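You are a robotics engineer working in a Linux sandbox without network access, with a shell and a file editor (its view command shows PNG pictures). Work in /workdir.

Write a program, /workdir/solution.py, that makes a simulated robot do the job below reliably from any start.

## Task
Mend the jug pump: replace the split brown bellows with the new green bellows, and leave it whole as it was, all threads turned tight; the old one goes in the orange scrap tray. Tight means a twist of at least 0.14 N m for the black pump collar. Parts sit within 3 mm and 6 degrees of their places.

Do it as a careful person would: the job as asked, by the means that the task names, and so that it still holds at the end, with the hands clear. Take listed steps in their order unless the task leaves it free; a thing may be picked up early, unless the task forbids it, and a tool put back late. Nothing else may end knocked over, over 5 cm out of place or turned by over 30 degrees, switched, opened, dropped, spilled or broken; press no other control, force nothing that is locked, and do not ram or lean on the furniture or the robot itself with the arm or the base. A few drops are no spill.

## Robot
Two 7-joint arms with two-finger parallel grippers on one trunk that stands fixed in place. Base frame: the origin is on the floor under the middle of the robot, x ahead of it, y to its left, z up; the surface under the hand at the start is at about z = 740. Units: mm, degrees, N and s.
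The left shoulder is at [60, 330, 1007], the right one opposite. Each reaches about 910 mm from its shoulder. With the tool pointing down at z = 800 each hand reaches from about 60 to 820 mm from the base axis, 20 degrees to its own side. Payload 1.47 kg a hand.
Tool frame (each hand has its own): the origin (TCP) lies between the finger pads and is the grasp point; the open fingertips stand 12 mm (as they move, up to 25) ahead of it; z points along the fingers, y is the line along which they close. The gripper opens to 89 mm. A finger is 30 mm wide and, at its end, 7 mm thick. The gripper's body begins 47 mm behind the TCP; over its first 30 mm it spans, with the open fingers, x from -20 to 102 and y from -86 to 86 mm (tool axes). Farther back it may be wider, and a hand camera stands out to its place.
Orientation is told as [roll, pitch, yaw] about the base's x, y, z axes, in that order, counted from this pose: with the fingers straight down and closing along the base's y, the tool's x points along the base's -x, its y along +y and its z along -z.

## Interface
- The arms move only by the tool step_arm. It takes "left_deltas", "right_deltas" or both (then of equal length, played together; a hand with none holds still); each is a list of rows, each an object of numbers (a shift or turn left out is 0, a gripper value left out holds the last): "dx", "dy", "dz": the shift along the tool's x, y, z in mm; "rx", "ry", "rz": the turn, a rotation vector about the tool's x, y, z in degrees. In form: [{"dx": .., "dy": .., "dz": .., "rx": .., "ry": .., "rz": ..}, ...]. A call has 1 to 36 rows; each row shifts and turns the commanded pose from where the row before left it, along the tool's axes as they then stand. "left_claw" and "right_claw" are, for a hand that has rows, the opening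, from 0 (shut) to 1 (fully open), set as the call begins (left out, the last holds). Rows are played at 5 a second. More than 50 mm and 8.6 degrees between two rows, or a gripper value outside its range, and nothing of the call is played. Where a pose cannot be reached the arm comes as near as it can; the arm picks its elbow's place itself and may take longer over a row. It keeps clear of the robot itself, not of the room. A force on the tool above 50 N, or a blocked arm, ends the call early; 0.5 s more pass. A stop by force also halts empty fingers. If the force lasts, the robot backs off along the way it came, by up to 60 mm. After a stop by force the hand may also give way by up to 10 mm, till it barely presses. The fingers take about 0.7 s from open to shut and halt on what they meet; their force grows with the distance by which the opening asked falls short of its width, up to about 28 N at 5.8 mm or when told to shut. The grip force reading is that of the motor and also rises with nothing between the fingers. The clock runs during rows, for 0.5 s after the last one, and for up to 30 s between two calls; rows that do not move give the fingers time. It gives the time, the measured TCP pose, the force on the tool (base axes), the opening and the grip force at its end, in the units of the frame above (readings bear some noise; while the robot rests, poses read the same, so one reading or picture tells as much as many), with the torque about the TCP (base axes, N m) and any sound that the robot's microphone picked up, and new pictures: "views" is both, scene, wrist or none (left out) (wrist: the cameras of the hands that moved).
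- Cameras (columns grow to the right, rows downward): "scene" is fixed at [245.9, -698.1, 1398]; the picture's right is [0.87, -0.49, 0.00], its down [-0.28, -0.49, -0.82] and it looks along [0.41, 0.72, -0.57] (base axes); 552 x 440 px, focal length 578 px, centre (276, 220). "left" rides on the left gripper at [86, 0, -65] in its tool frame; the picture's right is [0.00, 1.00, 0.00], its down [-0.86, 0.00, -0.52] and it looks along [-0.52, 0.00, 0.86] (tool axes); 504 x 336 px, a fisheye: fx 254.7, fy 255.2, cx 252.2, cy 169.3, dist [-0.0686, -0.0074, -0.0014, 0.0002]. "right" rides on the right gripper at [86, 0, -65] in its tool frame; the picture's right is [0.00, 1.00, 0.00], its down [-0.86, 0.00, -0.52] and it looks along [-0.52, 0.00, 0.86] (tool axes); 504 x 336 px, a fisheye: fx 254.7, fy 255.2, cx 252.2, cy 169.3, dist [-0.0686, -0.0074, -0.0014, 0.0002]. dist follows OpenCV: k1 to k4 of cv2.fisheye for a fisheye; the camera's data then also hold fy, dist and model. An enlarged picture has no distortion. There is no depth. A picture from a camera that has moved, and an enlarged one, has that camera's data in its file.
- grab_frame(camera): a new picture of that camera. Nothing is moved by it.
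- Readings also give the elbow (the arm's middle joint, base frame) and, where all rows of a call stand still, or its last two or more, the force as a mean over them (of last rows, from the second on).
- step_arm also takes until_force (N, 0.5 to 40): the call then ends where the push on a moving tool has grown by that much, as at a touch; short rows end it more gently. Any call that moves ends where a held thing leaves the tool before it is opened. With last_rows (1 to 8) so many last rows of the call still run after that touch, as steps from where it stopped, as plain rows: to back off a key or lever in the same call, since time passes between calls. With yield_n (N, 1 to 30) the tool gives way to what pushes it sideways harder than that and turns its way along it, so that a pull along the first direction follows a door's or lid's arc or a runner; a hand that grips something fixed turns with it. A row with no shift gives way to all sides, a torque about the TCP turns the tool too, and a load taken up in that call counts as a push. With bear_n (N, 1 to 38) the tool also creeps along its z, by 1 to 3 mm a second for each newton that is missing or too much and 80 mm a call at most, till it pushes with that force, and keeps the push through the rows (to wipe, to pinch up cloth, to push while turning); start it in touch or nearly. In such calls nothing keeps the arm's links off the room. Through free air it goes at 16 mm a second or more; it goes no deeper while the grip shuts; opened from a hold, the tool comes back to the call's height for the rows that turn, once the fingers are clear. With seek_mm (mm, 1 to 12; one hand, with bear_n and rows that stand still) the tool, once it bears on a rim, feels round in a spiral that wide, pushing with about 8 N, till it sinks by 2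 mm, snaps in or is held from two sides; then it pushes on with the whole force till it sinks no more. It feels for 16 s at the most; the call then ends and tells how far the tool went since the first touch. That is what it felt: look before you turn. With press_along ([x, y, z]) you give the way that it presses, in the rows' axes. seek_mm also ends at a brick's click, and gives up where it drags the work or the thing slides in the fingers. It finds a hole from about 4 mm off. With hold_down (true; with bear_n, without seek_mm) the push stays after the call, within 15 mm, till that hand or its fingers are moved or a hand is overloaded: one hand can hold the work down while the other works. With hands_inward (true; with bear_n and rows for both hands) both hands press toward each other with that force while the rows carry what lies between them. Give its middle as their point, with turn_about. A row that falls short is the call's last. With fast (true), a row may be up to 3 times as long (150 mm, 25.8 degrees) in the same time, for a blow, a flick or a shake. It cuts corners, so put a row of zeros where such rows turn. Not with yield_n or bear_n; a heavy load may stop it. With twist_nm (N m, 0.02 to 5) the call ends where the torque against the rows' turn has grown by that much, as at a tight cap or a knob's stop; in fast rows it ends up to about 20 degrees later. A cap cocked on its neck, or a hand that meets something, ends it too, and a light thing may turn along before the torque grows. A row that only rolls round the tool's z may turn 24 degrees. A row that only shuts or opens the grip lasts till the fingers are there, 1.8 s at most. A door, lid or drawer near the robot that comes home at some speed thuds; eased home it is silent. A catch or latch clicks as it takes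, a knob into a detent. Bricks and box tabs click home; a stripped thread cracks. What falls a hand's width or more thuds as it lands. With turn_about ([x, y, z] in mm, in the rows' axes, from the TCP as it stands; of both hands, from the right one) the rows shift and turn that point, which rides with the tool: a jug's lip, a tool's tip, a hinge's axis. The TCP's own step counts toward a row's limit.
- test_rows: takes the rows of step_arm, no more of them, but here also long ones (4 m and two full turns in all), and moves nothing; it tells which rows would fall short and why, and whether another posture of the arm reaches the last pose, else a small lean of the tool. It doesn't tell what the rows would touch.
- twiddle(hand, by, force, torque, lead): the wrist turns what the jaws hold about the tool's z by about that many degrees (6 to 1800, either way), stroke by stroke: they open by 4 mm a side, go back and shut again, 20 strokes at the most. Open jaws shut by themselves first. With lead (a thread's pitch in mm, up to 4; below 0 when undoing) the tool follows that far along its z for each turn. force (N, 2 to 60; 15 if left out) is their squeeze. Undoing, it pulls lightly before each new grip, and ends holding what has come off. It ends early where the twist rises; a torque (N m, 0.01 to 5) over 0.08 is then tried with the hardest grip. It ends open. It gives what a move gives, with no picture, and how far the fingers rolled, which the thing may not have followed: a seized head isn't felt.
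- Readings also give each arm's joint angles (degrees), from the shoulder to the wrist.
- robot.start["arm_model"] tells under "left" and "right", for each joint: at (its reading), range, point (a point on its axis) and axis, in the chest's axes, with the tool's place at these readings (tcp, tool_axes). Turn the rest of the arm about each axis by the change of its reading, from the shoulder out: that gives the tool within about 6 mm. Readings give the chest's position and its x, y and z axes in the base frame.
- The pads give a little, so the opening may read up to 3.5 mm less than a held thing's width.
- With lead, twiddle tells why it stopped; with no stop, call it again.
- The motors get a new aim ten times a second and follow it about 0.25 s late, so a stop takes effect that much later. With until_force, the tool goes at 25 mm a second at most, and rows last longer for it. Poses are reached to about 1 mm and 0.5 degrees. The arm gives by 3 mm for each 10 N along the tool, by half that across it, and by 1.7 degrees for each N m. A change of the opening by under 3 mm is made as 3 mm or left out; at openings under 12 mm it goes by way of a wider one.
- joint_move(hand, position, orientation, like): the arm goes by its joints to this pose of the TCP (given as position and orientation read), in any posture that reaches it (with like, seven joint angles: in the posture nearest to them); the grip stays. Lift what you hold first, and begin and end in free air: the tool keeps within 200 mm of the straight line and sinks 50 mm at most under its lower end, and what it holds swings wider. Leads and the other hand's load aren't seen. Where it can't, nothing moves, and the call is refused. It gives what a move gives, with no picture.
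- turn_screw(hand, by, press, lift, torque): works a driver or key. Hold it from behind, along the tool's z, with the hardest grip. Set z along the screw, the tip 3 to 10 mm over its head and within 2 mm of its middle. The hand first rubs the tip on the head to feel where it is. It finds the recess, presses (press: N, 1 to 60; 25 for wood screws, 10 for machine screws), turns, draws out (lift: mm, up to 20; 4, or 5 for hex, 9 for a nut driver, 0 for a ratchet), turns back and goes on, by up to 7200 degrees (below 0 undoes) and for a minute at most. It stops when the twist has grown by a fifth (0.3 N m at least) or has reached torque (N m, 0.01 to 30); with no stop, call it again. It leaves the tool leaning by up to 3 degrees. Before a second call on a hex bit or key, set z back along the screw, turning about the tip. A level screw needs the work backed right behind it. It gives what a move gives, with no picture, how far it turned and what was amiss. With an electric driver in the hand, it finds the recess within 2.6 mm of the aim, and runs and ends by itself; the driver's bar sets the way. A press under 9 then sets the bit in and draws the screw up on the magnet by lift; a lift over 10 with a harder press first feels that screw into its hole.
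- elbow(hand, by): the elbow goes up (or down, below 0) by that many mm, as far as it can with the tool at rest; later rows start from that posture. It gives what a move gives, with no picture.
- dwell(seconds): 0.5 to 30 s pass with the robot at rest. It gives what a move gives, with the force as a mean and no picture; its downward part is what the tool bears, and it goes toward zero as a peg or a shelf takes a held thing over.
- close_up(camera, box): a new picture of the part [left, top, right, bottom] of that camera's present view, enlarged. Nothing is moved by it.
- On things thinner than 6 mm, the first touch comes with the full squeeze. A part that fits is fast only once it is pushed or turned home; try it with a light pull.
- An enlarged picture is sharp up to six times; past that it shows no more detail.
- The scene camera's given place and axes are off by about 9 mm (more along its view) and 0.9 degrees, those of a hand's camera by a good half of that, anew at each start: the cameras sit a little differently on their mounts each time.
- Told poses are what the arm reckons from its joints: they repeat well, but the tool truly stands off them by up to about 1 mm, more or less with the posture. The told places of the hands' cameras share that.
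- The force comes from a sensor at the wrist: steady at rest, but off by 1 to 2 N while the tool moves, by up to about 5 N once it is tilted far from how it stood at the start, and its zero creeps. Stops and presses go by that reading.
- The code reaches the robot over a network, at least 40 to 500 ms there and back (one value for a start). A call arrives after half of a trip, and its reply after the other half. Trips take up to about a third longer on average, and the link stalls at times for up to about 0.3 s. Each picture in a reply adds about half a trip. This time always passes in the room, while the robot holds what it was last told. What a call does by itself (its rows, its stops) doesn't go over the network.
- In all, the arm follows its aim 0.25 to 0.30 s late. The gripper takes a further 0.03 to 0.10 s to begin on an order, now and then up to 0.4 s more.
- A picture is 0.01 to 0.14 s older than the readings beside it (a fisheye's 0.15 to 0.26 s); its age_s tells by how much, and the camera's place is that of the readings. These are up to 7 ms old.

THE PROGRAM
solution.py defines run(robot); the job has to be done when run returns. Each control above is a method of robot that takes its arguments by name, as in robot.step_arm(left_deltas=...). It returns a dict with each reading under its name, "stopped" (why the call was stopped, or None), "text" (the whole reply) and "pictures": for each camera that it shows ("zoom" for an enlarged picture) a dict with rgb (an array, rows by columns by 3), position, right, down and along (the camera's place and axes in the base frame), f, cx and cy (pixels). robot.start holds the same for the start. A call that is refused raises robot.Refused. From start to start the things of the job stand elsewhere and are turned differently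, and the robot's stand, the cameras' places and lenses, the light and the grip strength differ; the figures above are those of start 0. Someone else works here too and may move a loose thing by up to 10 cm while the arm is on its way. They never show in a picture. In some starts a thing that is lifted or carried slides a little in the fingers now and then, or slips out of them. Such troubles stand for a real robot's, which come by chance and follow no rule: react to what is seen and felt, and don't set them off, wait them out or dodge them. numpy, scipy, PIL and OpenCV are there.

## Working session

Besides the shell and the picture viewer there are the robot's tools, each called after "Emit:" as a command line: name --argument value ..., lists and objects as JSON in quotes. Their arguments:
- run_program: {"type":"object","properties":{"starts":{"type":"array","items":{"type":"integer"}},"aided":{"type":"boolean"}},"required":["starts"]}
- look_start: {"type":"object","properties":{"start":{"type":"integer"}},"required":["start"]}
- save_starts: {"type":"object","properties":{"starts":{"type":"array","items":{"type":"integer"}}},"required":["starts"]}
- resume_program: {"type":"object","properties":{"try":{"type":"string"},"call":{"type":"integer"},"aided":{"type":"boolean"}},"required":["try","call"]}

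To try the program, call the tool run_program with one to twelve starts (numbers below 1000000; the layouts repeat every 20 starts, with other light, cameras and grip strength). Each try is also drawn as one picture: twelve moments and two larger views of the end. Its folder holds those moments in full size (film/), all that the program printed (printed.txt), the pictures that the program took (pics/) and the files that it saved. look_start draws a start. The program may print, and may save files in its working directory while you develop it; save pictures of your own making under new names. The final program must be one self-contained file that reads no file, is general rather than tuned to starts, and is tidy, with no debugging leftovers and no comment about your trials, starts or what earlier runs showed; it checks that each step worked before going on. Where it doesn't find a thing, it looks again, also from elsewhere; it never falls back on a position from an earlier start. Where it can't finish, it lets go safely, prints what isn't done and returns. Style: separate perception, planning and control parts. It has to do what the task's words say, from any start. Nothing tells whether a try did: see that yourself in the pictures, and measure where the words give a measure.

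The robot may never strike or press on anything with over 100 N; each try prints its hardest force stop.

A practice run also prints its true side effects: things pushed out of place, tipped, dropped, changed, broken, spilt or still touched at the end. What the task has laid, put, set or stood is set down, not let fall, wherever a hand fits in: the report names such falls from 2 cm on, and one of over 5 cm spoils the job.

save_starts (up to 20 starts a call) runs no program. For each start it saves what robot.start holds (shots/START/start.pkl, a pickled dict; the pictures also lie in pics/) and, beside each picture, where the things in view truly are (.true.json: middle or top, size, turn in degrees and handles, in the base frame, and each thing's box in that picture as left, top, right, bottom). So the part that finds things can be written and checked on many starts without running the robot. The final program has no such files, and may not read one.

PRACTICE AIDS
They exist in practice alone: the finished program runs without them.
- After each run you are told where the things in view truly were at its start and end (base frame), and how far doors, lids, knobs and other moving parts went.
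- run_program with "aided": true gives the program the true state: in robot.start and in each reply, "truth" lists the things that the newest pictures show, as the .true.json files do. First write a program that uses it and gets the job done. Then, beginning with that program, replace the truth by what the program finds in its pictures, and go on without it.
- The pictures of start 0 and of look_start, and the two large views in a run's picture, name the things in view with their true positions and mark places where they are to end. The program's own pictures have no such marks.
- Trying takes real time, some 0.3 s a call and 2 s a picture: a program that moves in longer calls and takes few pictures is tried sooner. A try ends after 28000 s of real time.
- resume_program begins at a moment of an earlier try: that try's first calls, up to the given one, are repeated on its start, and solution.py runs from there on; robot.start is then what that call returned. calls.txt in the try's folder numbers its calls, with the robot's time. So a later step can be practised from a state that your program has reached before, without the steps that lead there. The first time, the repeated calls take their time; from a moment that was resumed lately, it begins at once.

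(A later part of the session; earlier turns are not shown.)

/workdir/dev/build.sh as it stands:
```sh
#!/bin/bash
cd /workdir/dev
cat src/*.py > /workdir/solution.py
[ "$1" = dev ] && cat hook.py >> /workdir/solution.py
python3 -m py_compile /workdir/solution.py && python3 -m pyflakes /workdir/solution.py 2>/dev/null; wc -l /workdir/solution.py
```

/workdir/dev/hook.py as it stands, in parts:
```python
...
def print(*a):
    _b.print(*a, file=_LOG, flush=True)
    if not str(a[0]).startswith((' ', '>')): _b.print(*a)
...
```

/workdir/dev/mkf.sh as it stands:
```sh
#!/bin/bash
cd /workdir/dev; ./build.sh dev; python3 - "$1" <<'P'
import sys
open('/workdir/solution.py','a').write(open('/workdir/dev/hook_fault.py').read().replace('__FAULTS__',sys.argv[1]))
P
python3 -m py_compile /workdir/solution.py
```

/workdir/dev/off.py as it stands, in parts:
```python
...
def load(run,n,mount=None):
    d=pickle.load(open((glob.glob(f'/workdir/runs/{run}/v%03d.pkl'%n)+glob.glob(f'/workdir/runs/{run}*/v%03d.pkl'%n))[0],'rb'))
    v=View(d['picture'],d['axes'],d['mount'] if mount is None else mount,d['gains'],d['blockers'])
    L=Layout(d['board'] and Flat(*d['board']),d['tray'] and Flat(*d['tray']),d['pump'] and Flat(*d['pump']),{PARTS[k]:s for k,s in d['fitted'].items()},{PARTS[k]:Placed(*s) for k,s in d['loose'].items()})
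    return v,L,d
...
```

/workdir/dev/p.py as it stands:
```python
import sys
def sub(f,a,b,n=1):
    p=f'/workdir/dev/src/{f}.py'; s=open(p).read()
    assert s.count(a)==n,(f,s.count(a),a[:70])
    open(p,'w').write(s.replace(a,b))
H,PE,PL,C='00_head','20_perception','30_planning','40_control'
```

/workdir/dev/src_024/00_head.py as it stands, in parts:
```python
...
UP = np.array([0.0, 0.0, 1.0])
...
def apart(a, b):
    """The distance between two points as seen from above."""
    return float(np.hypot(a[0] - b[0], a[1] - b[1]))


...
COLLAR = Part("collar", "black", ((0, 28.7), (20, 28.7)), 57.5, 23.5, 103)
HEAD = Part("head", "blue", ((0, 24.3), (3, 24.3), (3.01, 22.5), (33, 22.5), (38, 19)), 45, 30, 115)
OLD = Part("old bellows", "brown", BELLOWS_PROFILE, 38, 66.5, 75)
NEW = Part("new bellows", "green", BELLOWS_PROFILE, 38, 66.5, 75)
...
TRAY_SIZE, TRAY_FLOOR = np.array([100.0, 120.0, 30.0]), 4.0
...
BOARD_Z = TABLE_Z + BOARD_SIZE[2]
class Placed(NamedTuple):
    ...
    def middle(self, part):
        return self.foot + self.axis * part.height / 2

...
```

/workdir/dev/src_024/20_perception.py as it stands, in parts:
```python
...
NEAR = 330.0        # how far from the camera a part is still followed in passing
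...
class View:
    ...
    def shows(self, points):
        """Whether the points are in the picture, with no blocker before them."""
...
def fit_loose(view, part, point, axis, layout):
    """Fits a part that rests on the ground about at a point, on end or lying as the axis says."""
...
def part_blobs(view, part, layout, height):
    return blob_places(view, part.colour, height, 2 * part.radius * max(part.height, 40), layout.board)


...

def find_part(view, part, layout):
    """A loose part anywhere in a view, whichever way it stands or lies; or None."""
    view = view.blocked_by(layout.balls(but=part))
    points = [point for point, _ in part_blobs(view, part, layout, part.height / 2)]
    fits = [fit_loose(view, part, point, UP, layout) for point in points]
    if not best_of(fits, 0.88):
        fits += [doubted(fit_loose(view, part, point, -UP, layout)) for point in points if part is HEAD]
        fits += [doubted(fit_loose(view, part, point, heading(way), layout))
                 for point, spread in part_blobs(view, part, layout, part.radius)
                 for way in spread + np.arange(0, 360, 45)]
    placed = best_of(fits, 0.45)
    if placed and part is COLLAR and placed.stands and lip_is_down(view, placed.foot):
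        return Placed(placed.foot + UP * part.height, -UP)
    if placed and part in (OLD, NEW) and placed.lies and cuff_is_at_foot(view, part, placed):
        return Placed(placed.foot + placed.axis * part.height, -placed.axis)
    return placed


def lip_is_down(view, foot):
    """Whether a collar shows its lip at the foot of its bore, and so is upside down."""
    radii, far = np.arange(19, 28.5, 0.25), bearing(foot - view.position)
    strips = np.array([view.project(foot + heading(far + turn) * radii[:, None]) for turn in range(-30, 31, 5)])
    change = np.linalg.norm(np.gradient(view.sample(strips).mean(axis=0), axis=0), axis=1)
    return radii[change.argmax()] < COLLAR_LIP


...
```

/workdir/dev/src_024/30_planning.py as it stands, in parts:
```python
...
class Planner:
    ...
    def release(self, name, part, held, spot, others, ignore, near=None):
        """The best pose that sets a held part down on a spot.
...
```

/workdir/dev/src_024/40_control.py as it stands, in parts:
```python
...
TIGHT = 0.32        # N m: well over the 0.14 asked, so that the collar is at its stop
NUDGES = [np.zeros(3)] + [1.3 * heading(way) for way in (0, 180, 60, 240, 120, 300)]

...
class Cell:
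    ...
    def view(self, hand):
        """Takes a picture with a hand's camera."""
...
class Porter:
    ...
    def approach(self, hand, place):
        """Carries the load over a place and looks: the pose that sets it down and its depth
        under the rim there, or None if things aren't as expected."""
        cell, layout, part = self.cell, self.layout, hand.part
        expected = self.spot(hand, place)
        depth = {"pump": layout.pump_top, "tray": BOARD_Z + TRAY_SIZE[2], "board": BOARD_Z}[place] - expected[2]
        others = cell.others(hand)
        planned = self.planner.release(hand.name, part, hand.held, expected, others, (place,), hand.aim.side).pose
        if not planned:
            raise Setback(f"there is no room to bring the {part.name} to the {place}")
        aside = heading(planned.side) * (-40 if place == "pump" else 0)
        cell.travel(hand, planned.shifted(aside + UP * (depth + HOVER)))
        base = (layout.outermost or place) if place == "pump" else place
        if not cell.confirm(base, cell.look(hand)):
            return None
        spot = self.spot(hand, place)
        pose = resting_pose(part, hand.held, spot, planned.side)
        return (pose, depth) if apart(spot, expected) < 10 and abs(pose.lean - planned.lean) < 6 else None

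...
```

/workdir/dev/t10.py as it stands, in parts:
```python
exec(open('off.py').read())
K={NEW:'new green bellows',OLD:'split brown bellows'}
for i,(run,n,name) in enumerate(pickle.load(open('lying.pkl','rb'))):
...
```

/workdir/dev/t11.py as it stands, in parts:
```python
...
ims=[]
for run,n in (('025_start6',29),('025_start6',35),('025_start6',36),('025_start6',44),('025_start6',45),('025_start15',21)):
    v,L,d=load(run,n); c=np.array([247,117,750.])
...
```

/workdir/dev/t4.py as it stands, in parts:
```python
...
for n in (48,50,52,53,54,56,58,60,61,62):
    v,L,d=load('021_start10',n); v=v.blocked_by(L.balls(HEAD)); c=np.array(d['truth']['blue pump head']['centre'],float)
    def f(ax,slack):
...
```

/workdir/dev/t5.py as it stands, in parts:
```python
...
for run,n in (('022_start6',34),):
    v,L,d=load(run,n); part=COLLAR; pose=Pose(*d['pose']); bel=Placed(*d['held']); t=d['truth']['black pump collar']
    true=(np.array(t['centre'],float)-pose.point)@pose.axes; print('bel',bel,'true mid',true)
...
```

View /workdir/pics/c6.png

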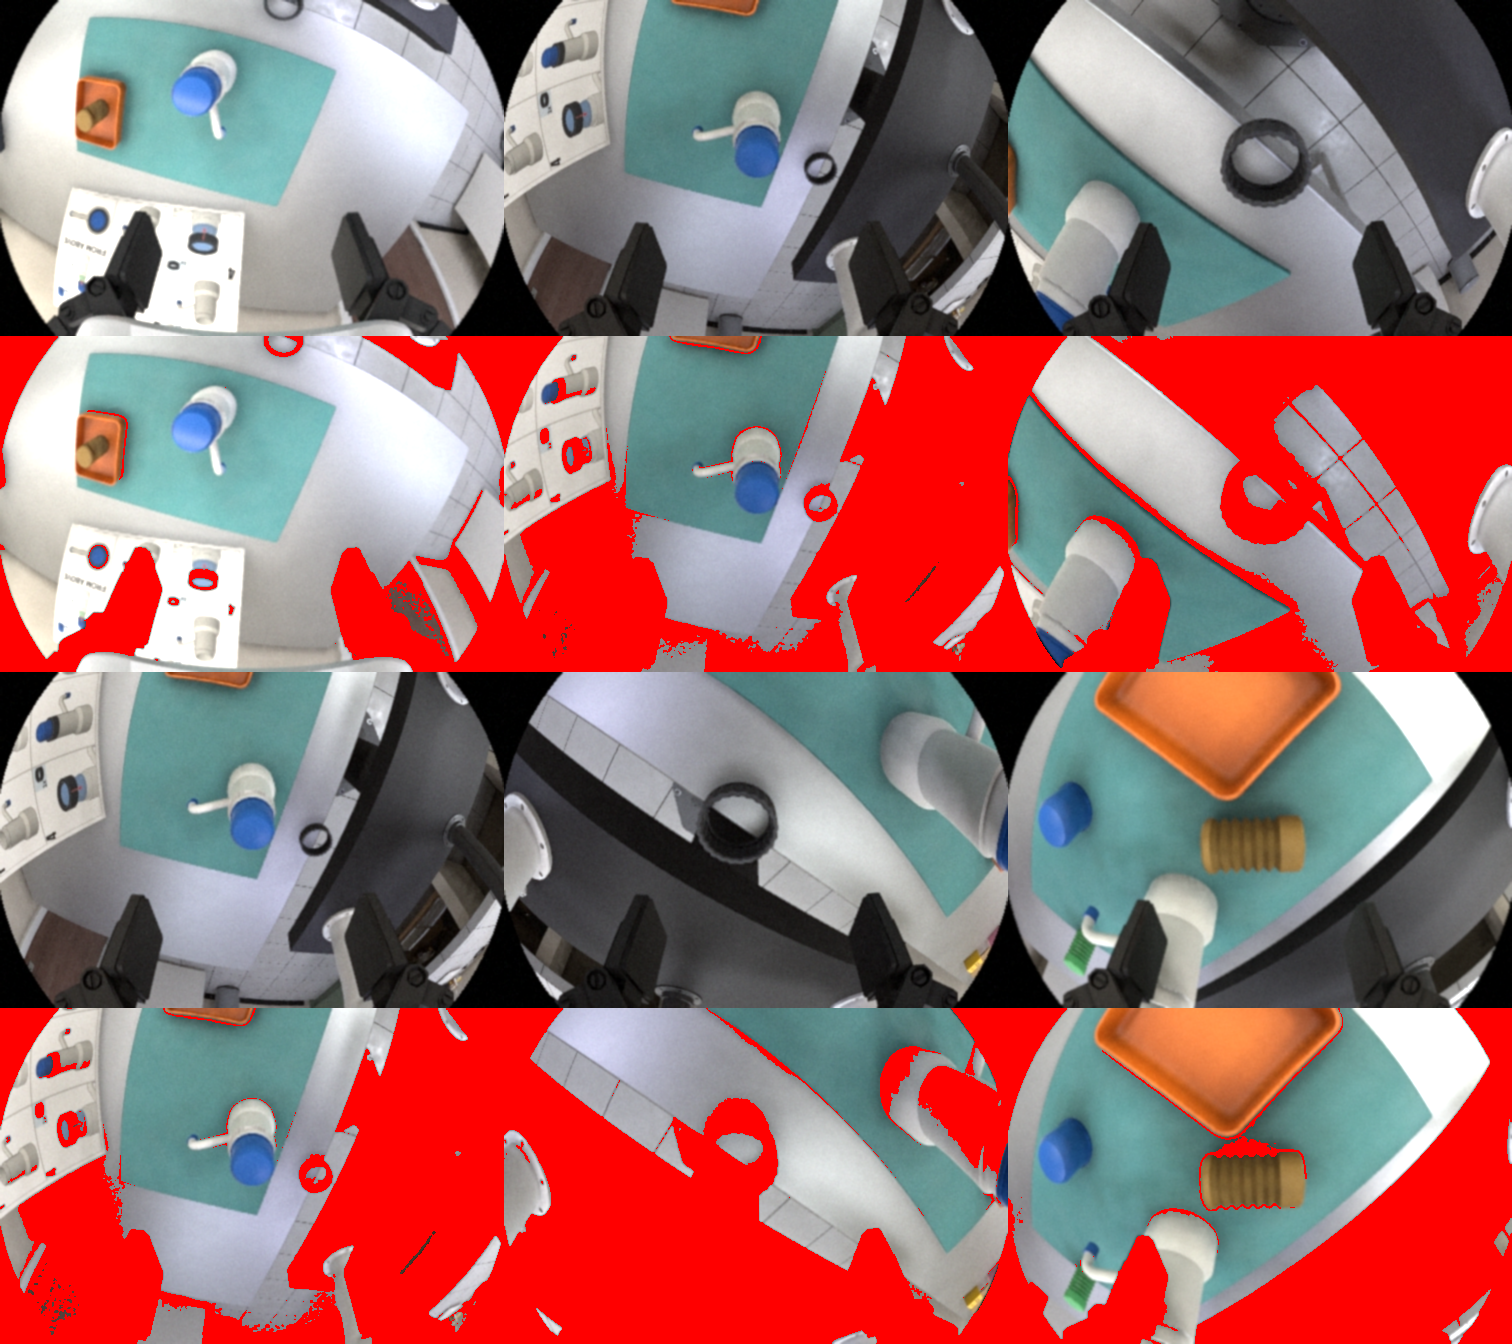

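```bash
cd /workdir/dev; cat > ed7.py <<'E'
from p import *
sub(PE,'''    points = [point for point, _ in part_blobs(view, part, layout, part.height / 2)]
    fits = [fit_loose(view, part, point, UP, layout) for point in points]
''','''    points = [point for point, _ in part_blobs(view, part, layout, part.height / 2)]
    if part in layout.loose and np.linalg.norm(layout.loose[part].foot - view.position) < NEAR:
        points.append(layout.loose[part].middle(part))      # its patch may merge with what is behind it
    fits = [fit_loose(view, part, point, UP, layout) for point in points]
''')
E
python3 ed7.py; cat > t12.py <<'E'
exec(open('off.py').read())
new_find=find_part
ns={}; exec(''.join(open(f'/workdir/dev/src_024/{n}.py').read() for n in ('00_head','20_perception')),ns)
src=open('/workdir/dev/src_024/20_perception.py').read(); a=src.index('def find_part('); b=src.index('def lip_is_down(')
exec(src[a:b].replace('def find_part','def old_find'))
K={NEW:'new green bellows',OLD:'split brown bellows',HEAD:'blue pump head',COLLAR:'black pump collar'}
tot=same=0
for f in sorted(glob.glob('/workdir/runs/02[25]_start*/v*.pkl')):
    run,n=f.split('/')[-2],int(f[-7:-4])
    if n<11 or n>60: continue
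    v,L,d=load(run,n)
    for part in L.loose:
        if np.linalg.norm(L.loose[part].foot-v.position)>NEAR or (hash((run,n,part.name))%2 and run!='025_start6'): continue
        o,w=old_find(v,part,L),new_find(v,part,L); tot+=1
        if (o is None)==(w is None) and (o is None or (apart(o.middle(part),w.middle(part))<3 and o.axis@w.axis>.9)): same+=1; continue
        t=d['truth'].get(K[part]); desc=lambda p: None if p is None else 'err %.0f tilt %.0f'%(apart(p.middle(part),t['centre']) if t else -1,p.tilt)
        ok=t and w is not None and apart(w.middle(part),t['centre'])<6 and abs(w.tilt-t['tilt'])<20
        print(run,n,part.name,'old',desc(o),'| new',desc(w),'| true',t and t['tilt'],'OK' if ok else 'BAD')
print(tot,same)
E
timeout 560 python3 t12.py > t12.txt; grep -c OK t12.txt; grep -v OK t12.txt | head -50; grep 025_start6 t12.txt | head
```

```text
89
022_start0 25 collar old None | new err 2 tilt 180 | true 0 BAD
022_start1 21 collar old None | new err 2 tilt 180 | true 0 BAD
022_start10 35 old bellows old None | new err 13 tilt 0 | true 0 BAD
022_start11 28 collar old None | new err 2 tilt 180 | true 0 BAD
022_start11 37 collar old None | new err 1 tilt 180 | true 0 BAD
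022_start13 33 collar old err 192 tilt 180 | new err 4 tilt 180 | true 0 BAD
022_start13 34 old bellows old None | new err 7 tilt 0 | true 0 BAD
022_start13 38 old bellows old None | new err 7 tilt 0 | true 0 BAD
022_start3 20 collar old None | new err 3 tilt 180 | true 0 BAD
022_start3 21 collar old None | new err 3 tilt 180 | true 0 BAD
022_start7 35 collar old None | new err 1 tilt 180 | true 0 BAD
025_start10 14 new bellows old None | new err 7 tilt 0 | true 0 BAD
025_start11 29 collar old None | new err 1 tilt 180 | true 0 BAD
025_start15 17 collar old None | new err 1 tilt 180 | true 0 BAD
416 313
025_start6 14 new bellows old None | new err 4 tilt 0 | true 0 OK
025_start6 18 new bellows old None | new err 1 tilt 0 | true 0 OK
025_start6 18 collar old None | new err 1 tilt 0 | true 0 OK
025_start6 25 collar old None | new err 1 tilt 0 | true 0 OK
025_start6 36 collar old None | new err 1 tilt 180 | true 180 OK
025_start6 54 collar old None | new err 1 tilt 180 | true 180 OK
```

```bash
cd /workdir/dev; cat > ed8.py <<'E'
from p import *
sub(PE,'''    if part in layout.loose and np.linalg.norm(layout.loose[part].foot - view.position) < NEAR:
        points.append(layout.loose[part].middle(part))      # its patch may merge with what is behind it
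''','''    if part in layout.loose and in_plain_view(view, part, layout.loose[part]):
        points.append(layout.loose[part].middle(part))      # its patch may merge with what is behind it
''')
sub(PE,'''def find_part(view''','''def in_plain_view(view, part, placed):
    """Whether a part at this place would be seen from near, whole and with a margin round it."""
    middle, margin = placed.middle(part), np.vstack([np.eye(3), -np.eye(3)]) * (part.radius + 10)
    return np.linalg.norm(middle - view.position) < 0.6 * NEAR and view.shows(middle + margin).all()


def find_part(view''')
E
python3 ed8.py; sed -i "s/ or (hash((run,n,part.name))%2 and run!='025_start6')//; s/>NEAR: continue/>215: continue/" t12.py; timeout 570 python3 t12.py > t12.txt; cat t12.txt | head -40
```

```text
022_start10 32 collar old None | new err 7 tilt 0 | true 40 BAD
025_start13 18 new bellows old None | new err 2 tilt 0 | true 0 OK
025_start6 36 collar old None | new err 1 tilt 180 | true 180 OK
025_start6 54 collar old None | new err 1 tilt 180 | true 180 OK
290 286
```

```bash
cd /workdir/dev; ./mkf.sh "{6:[('col','pump',1.0)],5:[('col','lower',20)],8:[('col','lower',8)],2:[('hea','lower',25)],16:[('col','pump',0.9)],17:[('col','away',0.5)]}"
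```

```text
1982 /workdir/solution.py
```

Emit:
run_program --starts '[6,5,8,2,16,17]' --aided true

```text
start 6: the program ran to its end; ended at 510 s after 341 calls; force stops 0; side effects: none; picture: runs/026_start6/film.png
truly, at the start (base frame, mm): white pump body middle [409.0, 63.0, 805.0], turned -65.0 degrees; new green bellows middle [520.0, -21.0, 780.0], turned 64.0 degrees; blue pump head middle [382.0, 50.0, 883.0], turned -65.0 degrees; black pump collar middle [382.0, 50.0, 861.0], turned -65.0 degrees; orange scrap tray top [486.0, -142.0, 752.0], turned -91.0 degrees; orange scrap tray middle [486.0, -142.0, 763.0], turned -91.0 degrees; teal drying board middle [458.0, 8.0, 744.0], turned -91.0 degrees
truly, at the end (base frame, mm): white pump body middle [409.0, 62.0, 805.0], turned -65.0 degrees; blue pump head middle [382.0, 49.0, 883.0], turned -58.0 degrees; black pump collar middle [334.0, 72.0, 777.0], turned 28.0 degrees; split brown bellows middle [483.0, -141.0, 784.0], turned -92.0 degrees; orange scrap tray top [486.0, -142.0, 752.0], turned -91.0 degrees; orange scrap tray middle [486.0, -142.0, 763.0], turned -91.0 degrees
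FAULT ('col', 'pump', 1.0) [344.9 63.5 960.7]
Setback: the collar slipped out of the fingers.
Setback: no hand has room to take the collar.
Setback: no hand has room to take the collar.
Setback: no hand has room to take the collar.
Setback: no hand has room to take the collar.
Setback: no hand has room to take the collar.
Setback: no hand has room to take the collar.
Setback: no hand has room to take the collar.
Setback: no hand has room to take the collar.
Setback: no hand has room to take the collar.
Setback: no hand has room to take the collar.
Setback: no hand has room to take the collar.
Setback: no hand has room to take the collar.
Setback: no hand has room to take the collar.
Setback: no hand has room to take the collar.
Setback: no hand has room to take the collar.
Stopped, as it has been tried too often. Not done: bring the collar to the pump; screw the collar tight.

start 5: the program ran to its end; ended at 665 s after 392 calls; force stops 0; side effects: none; picture: runs/026_start5/film.png
truly, at the start (base frame, mm): white pump body middle [381.0, -38.0, 805.0], turned -111.0 degrees; new green bellows middle [488.0, 41.0, 780.0], turned -13.0 degrees; blue pump head middle [354.0, -28.0, 883.0], turned -111.0 degrees; black pump collar middle [354.0, -28.0, 861.0], turned -111.0 degrees; orange scrap tray top [432.0, -240.0, 752.0], turned -84.0 degrees; orange scrap tray middle [432.0, -240.0, 763.0], turned -84.0 degrees; teal drying board middle [387.0, -94.0, 744.0], turned -84.0 degrees; jug pump leaflet middle [697.0, -123.0, 873.0], turned -100.0 degrees
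truly, at the end (base frame, mm): white pump body middle [380.0, -38.0, 805.0], turned -112.0 degrees; blue pump head middle [353.0, -27.0, 883.0], turned -53.0 degrees; black pump collar middle [353.0, -27.0, 861.0], turned 9.0 degrees; split brown bellows middle [432.0, -241.0, 784.0], turned -83.0 degrees; orange scrap tray top [432.0, -240.0, 752.0], turned -84.0 degrees; orange scrap tray middle [432.0, -240.0, 763.0], turned -84.0 degrees; teal drying board middle [388.0, -94.0, 744.0], turned -84.0 degrees
Setback: the collar slipped out of the fingers.
FAULT ('col', 'lower', 20) [354.3 -28.4 899.7]
Setback: the collar slipped out of the fingers.
The pump is mended, and the old bellows is in the tray.

start 8: the program ran to its end; ended at 665 s after 363 calls; force stops 0; side effects: none; picture: runs/026_start8/film.png
truly, at the start (base frame, mm): white pump body middle [445.0, -63.0, 805.0], turned -59.0 degrees; new green bellows middle [440.0, 104.0, 780.0], turned 147.0 degrees; blue pump head middle [420.0, -78.0, 883.0], turned -59.0 degrees; black pump collar middle [420.0, -78.0, 861.0], turned -59.0 degrees; orange scrap tray top [477.0, -225.0, 752.0], turned -86.0 degrees; teal drying board middle [436.0, -77.0, 744.0], turned -86.0 degrees; orange scrap tray middle [477.0, -225.0, 763.0], turned -86.0 degrees; jug pump leaflet middle [748.0, 23.0, 873.0], turned -90.0 degrees
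truly, at the end (base frame, mm): white pump body middle [445.0, -65.0, 805.0], turned -60.0 degrees; blue pump head middle [420.0, -80.0, 883.0], turned -60.0 degrees; black pump collar middle [420.0, -80.0, 861.0], turned -3.0 degrees; split brown bellows middle [477.0, -226.0, 784.0], turned -20.0 degrees; orange scrap tray top [477.0, -225.0, 752.0], turned -86.0 degrees; orange scrap tray middle [477.0, -225.0, 763.0], turned -86.0 degrees
FAULT ('col', 'lower', 8) [419.6 -78.5 888.6]
The pump is mended, and the old bellows is in the tray.

start 2: the program ran to its end; ended at 703 s after 412 calls; force stops 1, the hardest at 62 N; side effects: none; picture: runs/026_start2/film.png
truly, at the start (base frame, mm): white pump body middle [438.0, -17.0, 805.0], turned -88.0 degrees; new green bellows middle [475.0, 137.0, 780.0], turned -8.0 degrees; blue pump head middle [409.0, -18.0, 883.0], turned -88.0 degrees; black pump collar middle [409.0, -18.0, 861.0], turned -88.0 degrees; orange scrap tray top [420.0, -214.0, 752.0], turned -93.0 degrees; orange scrap tray middle [420.0, -214.0, 763.0], turned -93.0 degrees; teal drying board middle [399.0, -63.0, 744.0], turned -93.0 degrees; jug pump leaflet middle [713.0, -55.0, 873.0], turned -81.0 degrees
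truly, at the end (base frame, mm): white pump body middle [437.0, -12.0, 805.0], turned -87.0 degrees; blue pump head middle [408.0, -14.0, 883.0], turned -101.0 degrees; black pump collar middle [408.0, -14.0, 861.0], turned 27.0 degrees; split brown bellows middle [419.0, -211.0, 784.0], turned -119.0 degrees; orange scrap tray top [421.0, -214.0, 752.0], turned -93.0 degrees; orange scrap tray middle [421.0, -214.0, 763.0], turned -93.0 degrees
Setback: the head slipped out of the fingers.
FAULT ('hea', 'lower', 25) [407.1 -16.4 918.0]
Setback: the head didn't come to rest.
The pump is mended, and the old bellows is in the tray.

start 16: the program ran to its end; ended at 888 s after 573 calls; force stops 0; side effects: none; picture: runs/026_start16/film.png
truly, at the start (base frame, mm): white pump body middle [369.0, 29.0, 805.0], turned -69.0 degrees; new green bellows middle [327.0, 124.0, 780.0], turned -69.0 degrees; blue pump head middle [341.0, 19.0, 883.0], turned -69.0 degrees; black pump collar middle [341.0, 19.0, 861.0], turned -69.0 degrees; orange scrap tray top [422.0, -139.0, 752.0], turned -86.0 degrees; orange scrap tray middle [422.0, -139.0, 763.0], turned -86.0 degrees; teal drying board middle [383.0, 8.0, 744.0], turned -86.0 degrees
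truly, at the end (base frame, mm): white pump body middle [370.0, 27.0, 805.0], turned -72.0 degrees; blue pump head middle [342.0, 18.0, 883.0], turned -162.0 degrees; black pump collar middle [342.0, 18.0, 861.0], turned -92.0 degrees; split brown bellows middle [420.0, -139.0, 784.0], turned -74.0 degrees; orange scrap tray top [422.0, -139.0, 752.0], turned -86.0 degrees; orange scrap tray middle [422.0, -139.0, 763.0], turned -86.0 degrees
FAULT ('col', 'pump', 0.9) [315.9 52.7 961.4]
Setback: the collar slipped out of the fingers.
Setback: the collar didn't run down its thread.
The pump is mended, and the old bellows is in the tray.

start 17: the program ran to its end; ended at 625 s after 336 calls; force stops 0; side effects: none; picture: runs/026_start17/film.png
truly, at the start (base frame, mm): white pump body middle [406.0, 104.0, 805.0], turned -99.0 degrees; new green bellows middle [521.0, 149.0, 780.0], turned 177.0 degrees; blue pump head middle [378.0, 108.0, 883.0], turned -99.0 degrees; black pump collar middle [378.0, 108.0, 861.0], turned -99.0 degrees; orange scrap tray top [488.0, -34.0, 752.0], turned -90.0 degrees; orange scrap tray middle [488.0, -34.0, 763.0], turned -90.0 degrees; teal drying board middle [457.0, 116.0, 744.0], turned -90.0 degrees
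truly, at the end (base frame, mm): white pump body middle [406.0, 102.0, 805.0], turned -99.0 degrees; blue pump head middle [377.0, 107.0, 883.0], turned -108.0 degrees; black pump collar middle [377.0, 107.0, 861.0], turned 11.0 degrees; split brown bellows middle [485.0, -34.0, 784.0], turned -124.0 degrees; orange scrap tray top [488.0, -34.0, 752.0], turned -90.0 degrees; teal drying board middle [457.0, 116.0, 744.0], turned -90.0 degrees
FAULT ('col', 'away', 0.5) [405.9 169.3 961.0]
Setback: the collar slipped out of the fingers.
The pump is mended, and the old bellows is in the tray.
```

```bash
cd /workdir/runs; echo "--- 2"; grep -n -B4 -A3 "slipped" 026_start2/log.txt | cut -c1-200; n=$(grep -n FAULT 026_start2/log.txt | head -1 | cut -d: -f1); tail -n +$((n-2)) 026_start2/log.txt | cut -c1-230 | head -36; echo "--- 5"; grep -n -m1 -B4 -A6 "slipped" 026_start5/log.txt | cut -c1-200
```

```text
--- 2
34-  look 17 c152 r [405.9 -18.9 952.7] 42/-0 pump [-0.9 1.6] col [-4.1 -0.7 -0.0] 0 0.1s
35-   fitted head [-0.4 -0.2 -0.0]
36-> put right board c158 t 271.0
37-   c161 r [285.0 -157.0 811.9] F [-0.7 -1.9 5.3] Tz 0.0 w 0.0 stopped in row 9 (right hand): the force on the tool passed its limit at 62 N (the readings are from after the stop) | stops so far: 1,
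38:Setback: the head slipped out of the fingers.
39-> search head c166 t 284.3
40-   pick_out v18 head False true ([284.0, -150.0, 768.0], 0)
41-   pick_out v19 head ('board', '[281.7 -147.9 767.0]', '[-0.0 0.0 1.0]') true ([284.0, -150.0, 768.0], 0)
  look 29 c228 l [381.5 10.3 941.7] -45/0 pump [-0.4 -0.1] HELD hea [0.2 0.0 30.1] tilt 0.1 err [-0.4 0.1 1.4] true tilt 0 0.2s
   fitted new bellows [1.8 -0.7 0.0]
FAULT ('hea', 'lower', 25) [407.1 -16.4 918.0]
   c235 l [408.5 -17.0 917.9] F [-0.5 0.2 0.9] Tz -0.02 w 44.7 stopped in row 8 (left hand): TOUCH | stops so far: 1, the hardest at 62 N
   c239 l [409.4 -15.9 918.0] F [0.0 0.2 0.0] Tz 0.0 w 44.7 stopped in row 4 (left hand): TOUCH | stops so far: 1, the hardest at 62 N
   c243 l [406.7 -16.4 918.0] F [-0.3 0.1 -0.2] Tz -0.01 w 44.7 stopped in row 3 (left hand): TOUCH | stops so far: 1, the hardest at 62 N
   c247 l [408.9 -15.7 918.0] F [-0.3 0.4 0.1] Tz -0.01 w 44.7 stopped in row 3 (left hand): TOUCH | stops so far: 1, the hardest at 62 N
   c251 l [406.5 -17.8 918.1] F [0.0 0.6 0.1] Tz 0.0 w 44.7 stopped in row 3 (left hand): TOUCH | stops so far: 1, the hardest at 62 N
   c255 l [406.9 -15.4 917.9] F [0.0 0.1 0.4] Tz -0.01 w 44.7 stopped in row 3 (left hand): TOUCH | stops so far: 1, the hardest at 62 N
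   c259 l [408.4 -18.1 918.4] F [-0.2 0.5 0.1] Tz -0.01 w 44.7 stopped in row 3 (left hand): TOUCH | stops so far: 1, the hardest at 62 N
Setback: the head didn't come to rest.
> put left pump c263 t 444.0
  look 30 c266 l [450.6 115.6 803.2] -49/-0 pump [-2.5 1.1] col [-1.5 2.8 -0.0] 0 HELD hea [1.1 -0.0 55.3] tilt 0.8 err [-1.5 0.0 1.1] true tilt 0 0.2s
   c269 l [451.2 115.4 803.3] F [-0.2 0.4 0.1] Tz 0.0 w 44.7 stopped in row 7 (left hand): TOUCH | stops so far: 1, the hardest at 62 N
  look 31 c273 l [450.8 115.7 846.2] -49/-1 pump [-2.4 1.2] col [-1.2 2.9 0.0] 0 hea [-0.1 0.7 -1.0] 0 0.1s
> search head c273 t 459.1
   pick_out v31 head ('board', '[451.9 114.7 767.0]', '[-0.0 0.0 1.0]') true ([452.0, 114.0, 768.0], 0)
> take head pump c273 t 459.1
  look 32 c275 l [451.1 115.4 837.4] -29/0 pump [-1.9 1.5] col [-0.6 2.9 -0.0] 0 hea [0.0 1.0 -1.0] 0 0.1s
> put left pump c281 t 471.4
  look 33 c285 l [377.9 11.6 942.4] -45/0 pump [-0.5 0.5] col [1.4 2.7 0.0] 0 HELD hea [-0.4 -0.0 30.2] tilt 0.0 err [-0.2 0.4 0.8] true tilt 0 0.2s
   fitted new bellows [1.4 -1.6 0.0]
   c288 l [408.2 -17.4 893.0] F [-0.3 0.1 0.6] Tz -0.01 w 44.7 stopped in row 16 (left hand): TOUCH | stops so far: 1, the hardest at 62 N
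  look 34 c292 l [407.8 -17.6 960.4] -45/0 pump [-0.3 1.0] old [-1.7 0.2 -0.0] 0 0.1s
   fitted head [0.3 -0.2 0.0]
> take collar pump c292 t 488.4
  look 35 c295 l [328.9 120.9 830.9] -18/-0 pump [-1.7 -0.2] col [0.4 0.9 -0.0] 0 0.1s
> put left pump c301 t 502.2
  look 36 c305 l [370.7 -0.6 949.6] -25/1 pump [-0.3 0.5] HELD col [-0.3 -0.0 23.4] tilt 0.1 err [0.3 -0.7 -0.2] true tilt 0 old [-2.0 -0.6 -0.0] 0 0.2s
   fitted head [0.5 -0.6 -0.0]
   c308 l [409.1 -16.1 880.1] F [-0.3 0.3 0.7] Tz -0.01 w 57.5 stopped in row 22 (left hand): TOUCH | stops so far: 1, the hardest at 62 N
  look 37 c312 l [407.6 -17.5 960.4] -25/1 pump [-0.2 1.0] old [-2.0 -0.6 -0.0] 0 0.1s
   fitted collar [0.2 -0.1 0.1]
> screw_tight c312 t 522.5
> hold_pump c312 t 522.5
  look 38 c321 r [373.7 -18.0 947.6] 4/86 pump [-1.4 -1.1] 0.1s
--- 5
62-> take collar pump c219 t 366.7
63-  look 29 c222 r [398.5 85.6 831.1] 51/0 pump [0.2 1.0] col [-0.6 0.1 -0.0] 0 0.1s
64-> put right pump c228 t 382.3
65-   c230 r [351.3 -2.8 961.8] F [-0.5 0.2 0.0] Tz 0.0 w 0.0 stopped in row 4 (right hand): the held thing left the tool | heard: thud
66:Setback: the collar slipped out of the fingers.
67-> search collar c234 t 390.6
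68-   pick_out v30 collar False true ([375.0, 35.0, 758.0], 0)
69-   pick_out v31 collar ('board', '[373.6 34.1 758.0]', '[-0.0 0.0 1.0]') true ([375.0, 35.0, 758.0], 0)
70-> examine collar c239 t 406.5
71-  look 32 c242 l [373.5 35.0 892.8] 43/0 pump [0.9 0.0] col [0.2 0.3 -0.0] 0 0.1s
72-> search collar c242 t 415.4
```

```bash
cd /workdir/dev; cat > ed9.py <<'E'
from p import *
sub(C,'''        depth = {"pump": layout.pump_top, "tray": BOARD_Z + TRAY_SIZE[2], "board": BOARD_Z}[place] - expected[2]
''','''        rim = {"pump": layout.pump_top, "tray": BOARD_Z + TRAY_SIZE[2], "board": BOARD_Z + SLIP_ROOM}[place]
        depth = rim - expected[2]
''')
sub(C,'''        others = cell.others(hand)
        planned = self.planner.release(''','''        others = cell.others(hand)
        planned = self.planner.release(''')
sub(C,'''        depth = rim - expected[2]
        others = cell.others(hand)
''','''        depth, others = rim - expected[2], cell.others(hand)
''')
sub(C,'''NUDGES = [''','''SLIP_ROOM = 20.0    # more height over the board, lest fingers that lose their load come down on it
NUDGES = [''')
E
python3 ed9.py; cat tchain.py; grep -A12 FAULT ../runs/026_start6/log.txt | cut -c1-200
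```

```text
__name__='x'
exec(open('tplan.py').read())
import collections
rng=np.random.default_rng(int(sys.argv[1])); N=int(sys.argv[2]); stat=collections.Counter(); swings=[]
def swing_room(P,n,a,b,part,held,oth):
    A=P.arms[n]; qa,qb=A.posture(A.overhead(a)),A.posture(A.overhead(b))
    if qa is None or qb is None: return -99,-99
    r=99;g=999
    for q in A.swing(qa,qb):
        r=min(r,P.arm_room(n,q,60,oth)); g=min(g,balls_gap(np.vstack(A.balls(q,60)),oth))
    return r,g
for it in range(N):
    s=int(rng.integers(20)); P,L=plan(s); part=[COLLAR,HEAD,HEAD,OLD,NEW][rng.integers(5)]
    L.forget(part)
    while True:
        c=L.pump.foot+heading(rng.uniform(0,360))*rng.uniform(50,190)
        ax=-UP if part in (COLLAR,HEAD) and rng.random()<.6 else heading(rng.uniform(0,360))
        if part is HEAD and abs(ax[2])<.5: ax=unit(ax-UP*.09)
        mid=L.on_ground(c)+UP*(part.height/2 if abs(ax[2])>.5 else part.radius); pl=Placed(mid-ax*part.height/2,ax)
        b=pl.balls(part); b[:,3]-=4
        if P.room(b)>0 and L.ground(c)==BOARD_Z: break
    L.loose[part]=pl; res=None; hist=[]
    for step in range(6):
        pl=L.loose[part]
        if pl.stands: res='ok%d'%step; break
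        ch={n:P.fetch(n,part,'pump',P.resting_balls(P.other(n))) for n in P.arms}
        n=max(ch,key=lambda n:ch[n].score); oth=P.resting_balls(P.other(n))
        if not ch[n].pose: res='nograsp'; break
        g=ch[n].pose; held=pl.within(g); L.forget(part)
        try: sp=P.free_spot(n,part,held,oth,g.point)
        except Setback: res='nospot'; break
        r=P.release(n,part,held,sp,oth,('board',),g.side).pose
        if not r: res='norelease'; break
        sw=swing_room(P,n,g,r,part,held,oth); swings.append(sw)
        hist.append((n[0],round(g.side),round(g.lean),round(r.side),round(r.lean),np.round(sw).tolist()))
        new=held.carried(r)
        if new.stands: new=Placed(sp)
        L.loose[part]=new
    stat[(part.name[:3],res)]+=1
    if not str(res).startswith('ok') or any(h[-1][0]<5 or h[-1][1]<55 for h in hist): print(s,part.name,res,'dpump %.0f'%apart(c,L.pump.foot),c[:2],'room %.0f'%P.room(b,(part,)),hist,flush=True)
print(sorted(stat.items(),key=str)); print(np.percentile(swings,[0,5,25,50],axis=0))
FAULT ('col', 'pump', 1.0) [344.9 63.5 960.7]
   c238 l [343.8 63.1 960.8] F [0.1 0.4 0.5] Tz 0.01 w 79.4  | heard: thud
Setback: the collar slipped out of the fingers.
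> search collar c243 t 376.7
   pick_out v30 collar ('board', '[338.5 70.6 758.0]', '[-0.0 0.0 1.0]') true ([334.0, 72.0, 777.0], 54)
> examine collar c245 t 381.9
> take collar pump c245 t 381.9
> search collar c245 t 381.9
   pick_out v31 collar ('board', '[338.3 70.2 758.0]', '[-0.0 0.0 1.0]') true ([334.0, 72.0, 777.0], 54)
Setback: no hand has room to take the collar.
> take collar pump c250 t 388.0
> search collar c250 t 388.0
   pick_out v32 collar ('board', '[338.0 71.8 758.0]', '[-0.0 -0.0 1.0]') true ([334.0, 72.0, 777.0], 54)
```

```bash
cd /workdir/dev; ./build.sh && python3 lint.py; diff solution_024.py ../solution.py; grep -c -E "DEV|_truth|FAULT|pickle" ../solution.py; cp -r src src_027; cp ../solution.py solution_027.py
```

```text
1887 /workdir/solution.py
unused ['_', '__init__']
undefined set()
647a648,653
> def in_plain_view(view, part, placed):
>     """Whether a part at this place would be seen from near, whole and with a margin round it."""
>     middle, margin = placed.middle(part), np.vstack([np.eye(3), -np.eye(3)]) * (part.radius + 10)
>     return np.linalg.norm(middle - view.position) < 0.6 * NEAR and view.shows(middle + margin).all()
> 
> 
651a658,659
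>     if part in layout.loose and in_plain_view(view, part, layout.loose[part]):
>         points.append(layout.loose[part].middle(part))      # its patch may merge with what is behind it
1185a1194
> SLIP_ROOM = 20.0    # more height over the board, lest fingers that lose their load come down on it
1551,1552c1560,1561
<         depth = {"pump": layout.pump_top, "tray": BOARD_Z + TRAY_SIZE[2], "board": BOARD_Z}[place] - expected[2]
<         others = cell.others(hand)
---
>         rim = {"pump": layout.pump_top, "tray": BOARD_Z + TRAY_SIZE[2], "board": BOARD_Z + SLIP_ROOM}[place]
>         depth, others = rim - expected[2], cell.others(hand)
0
```

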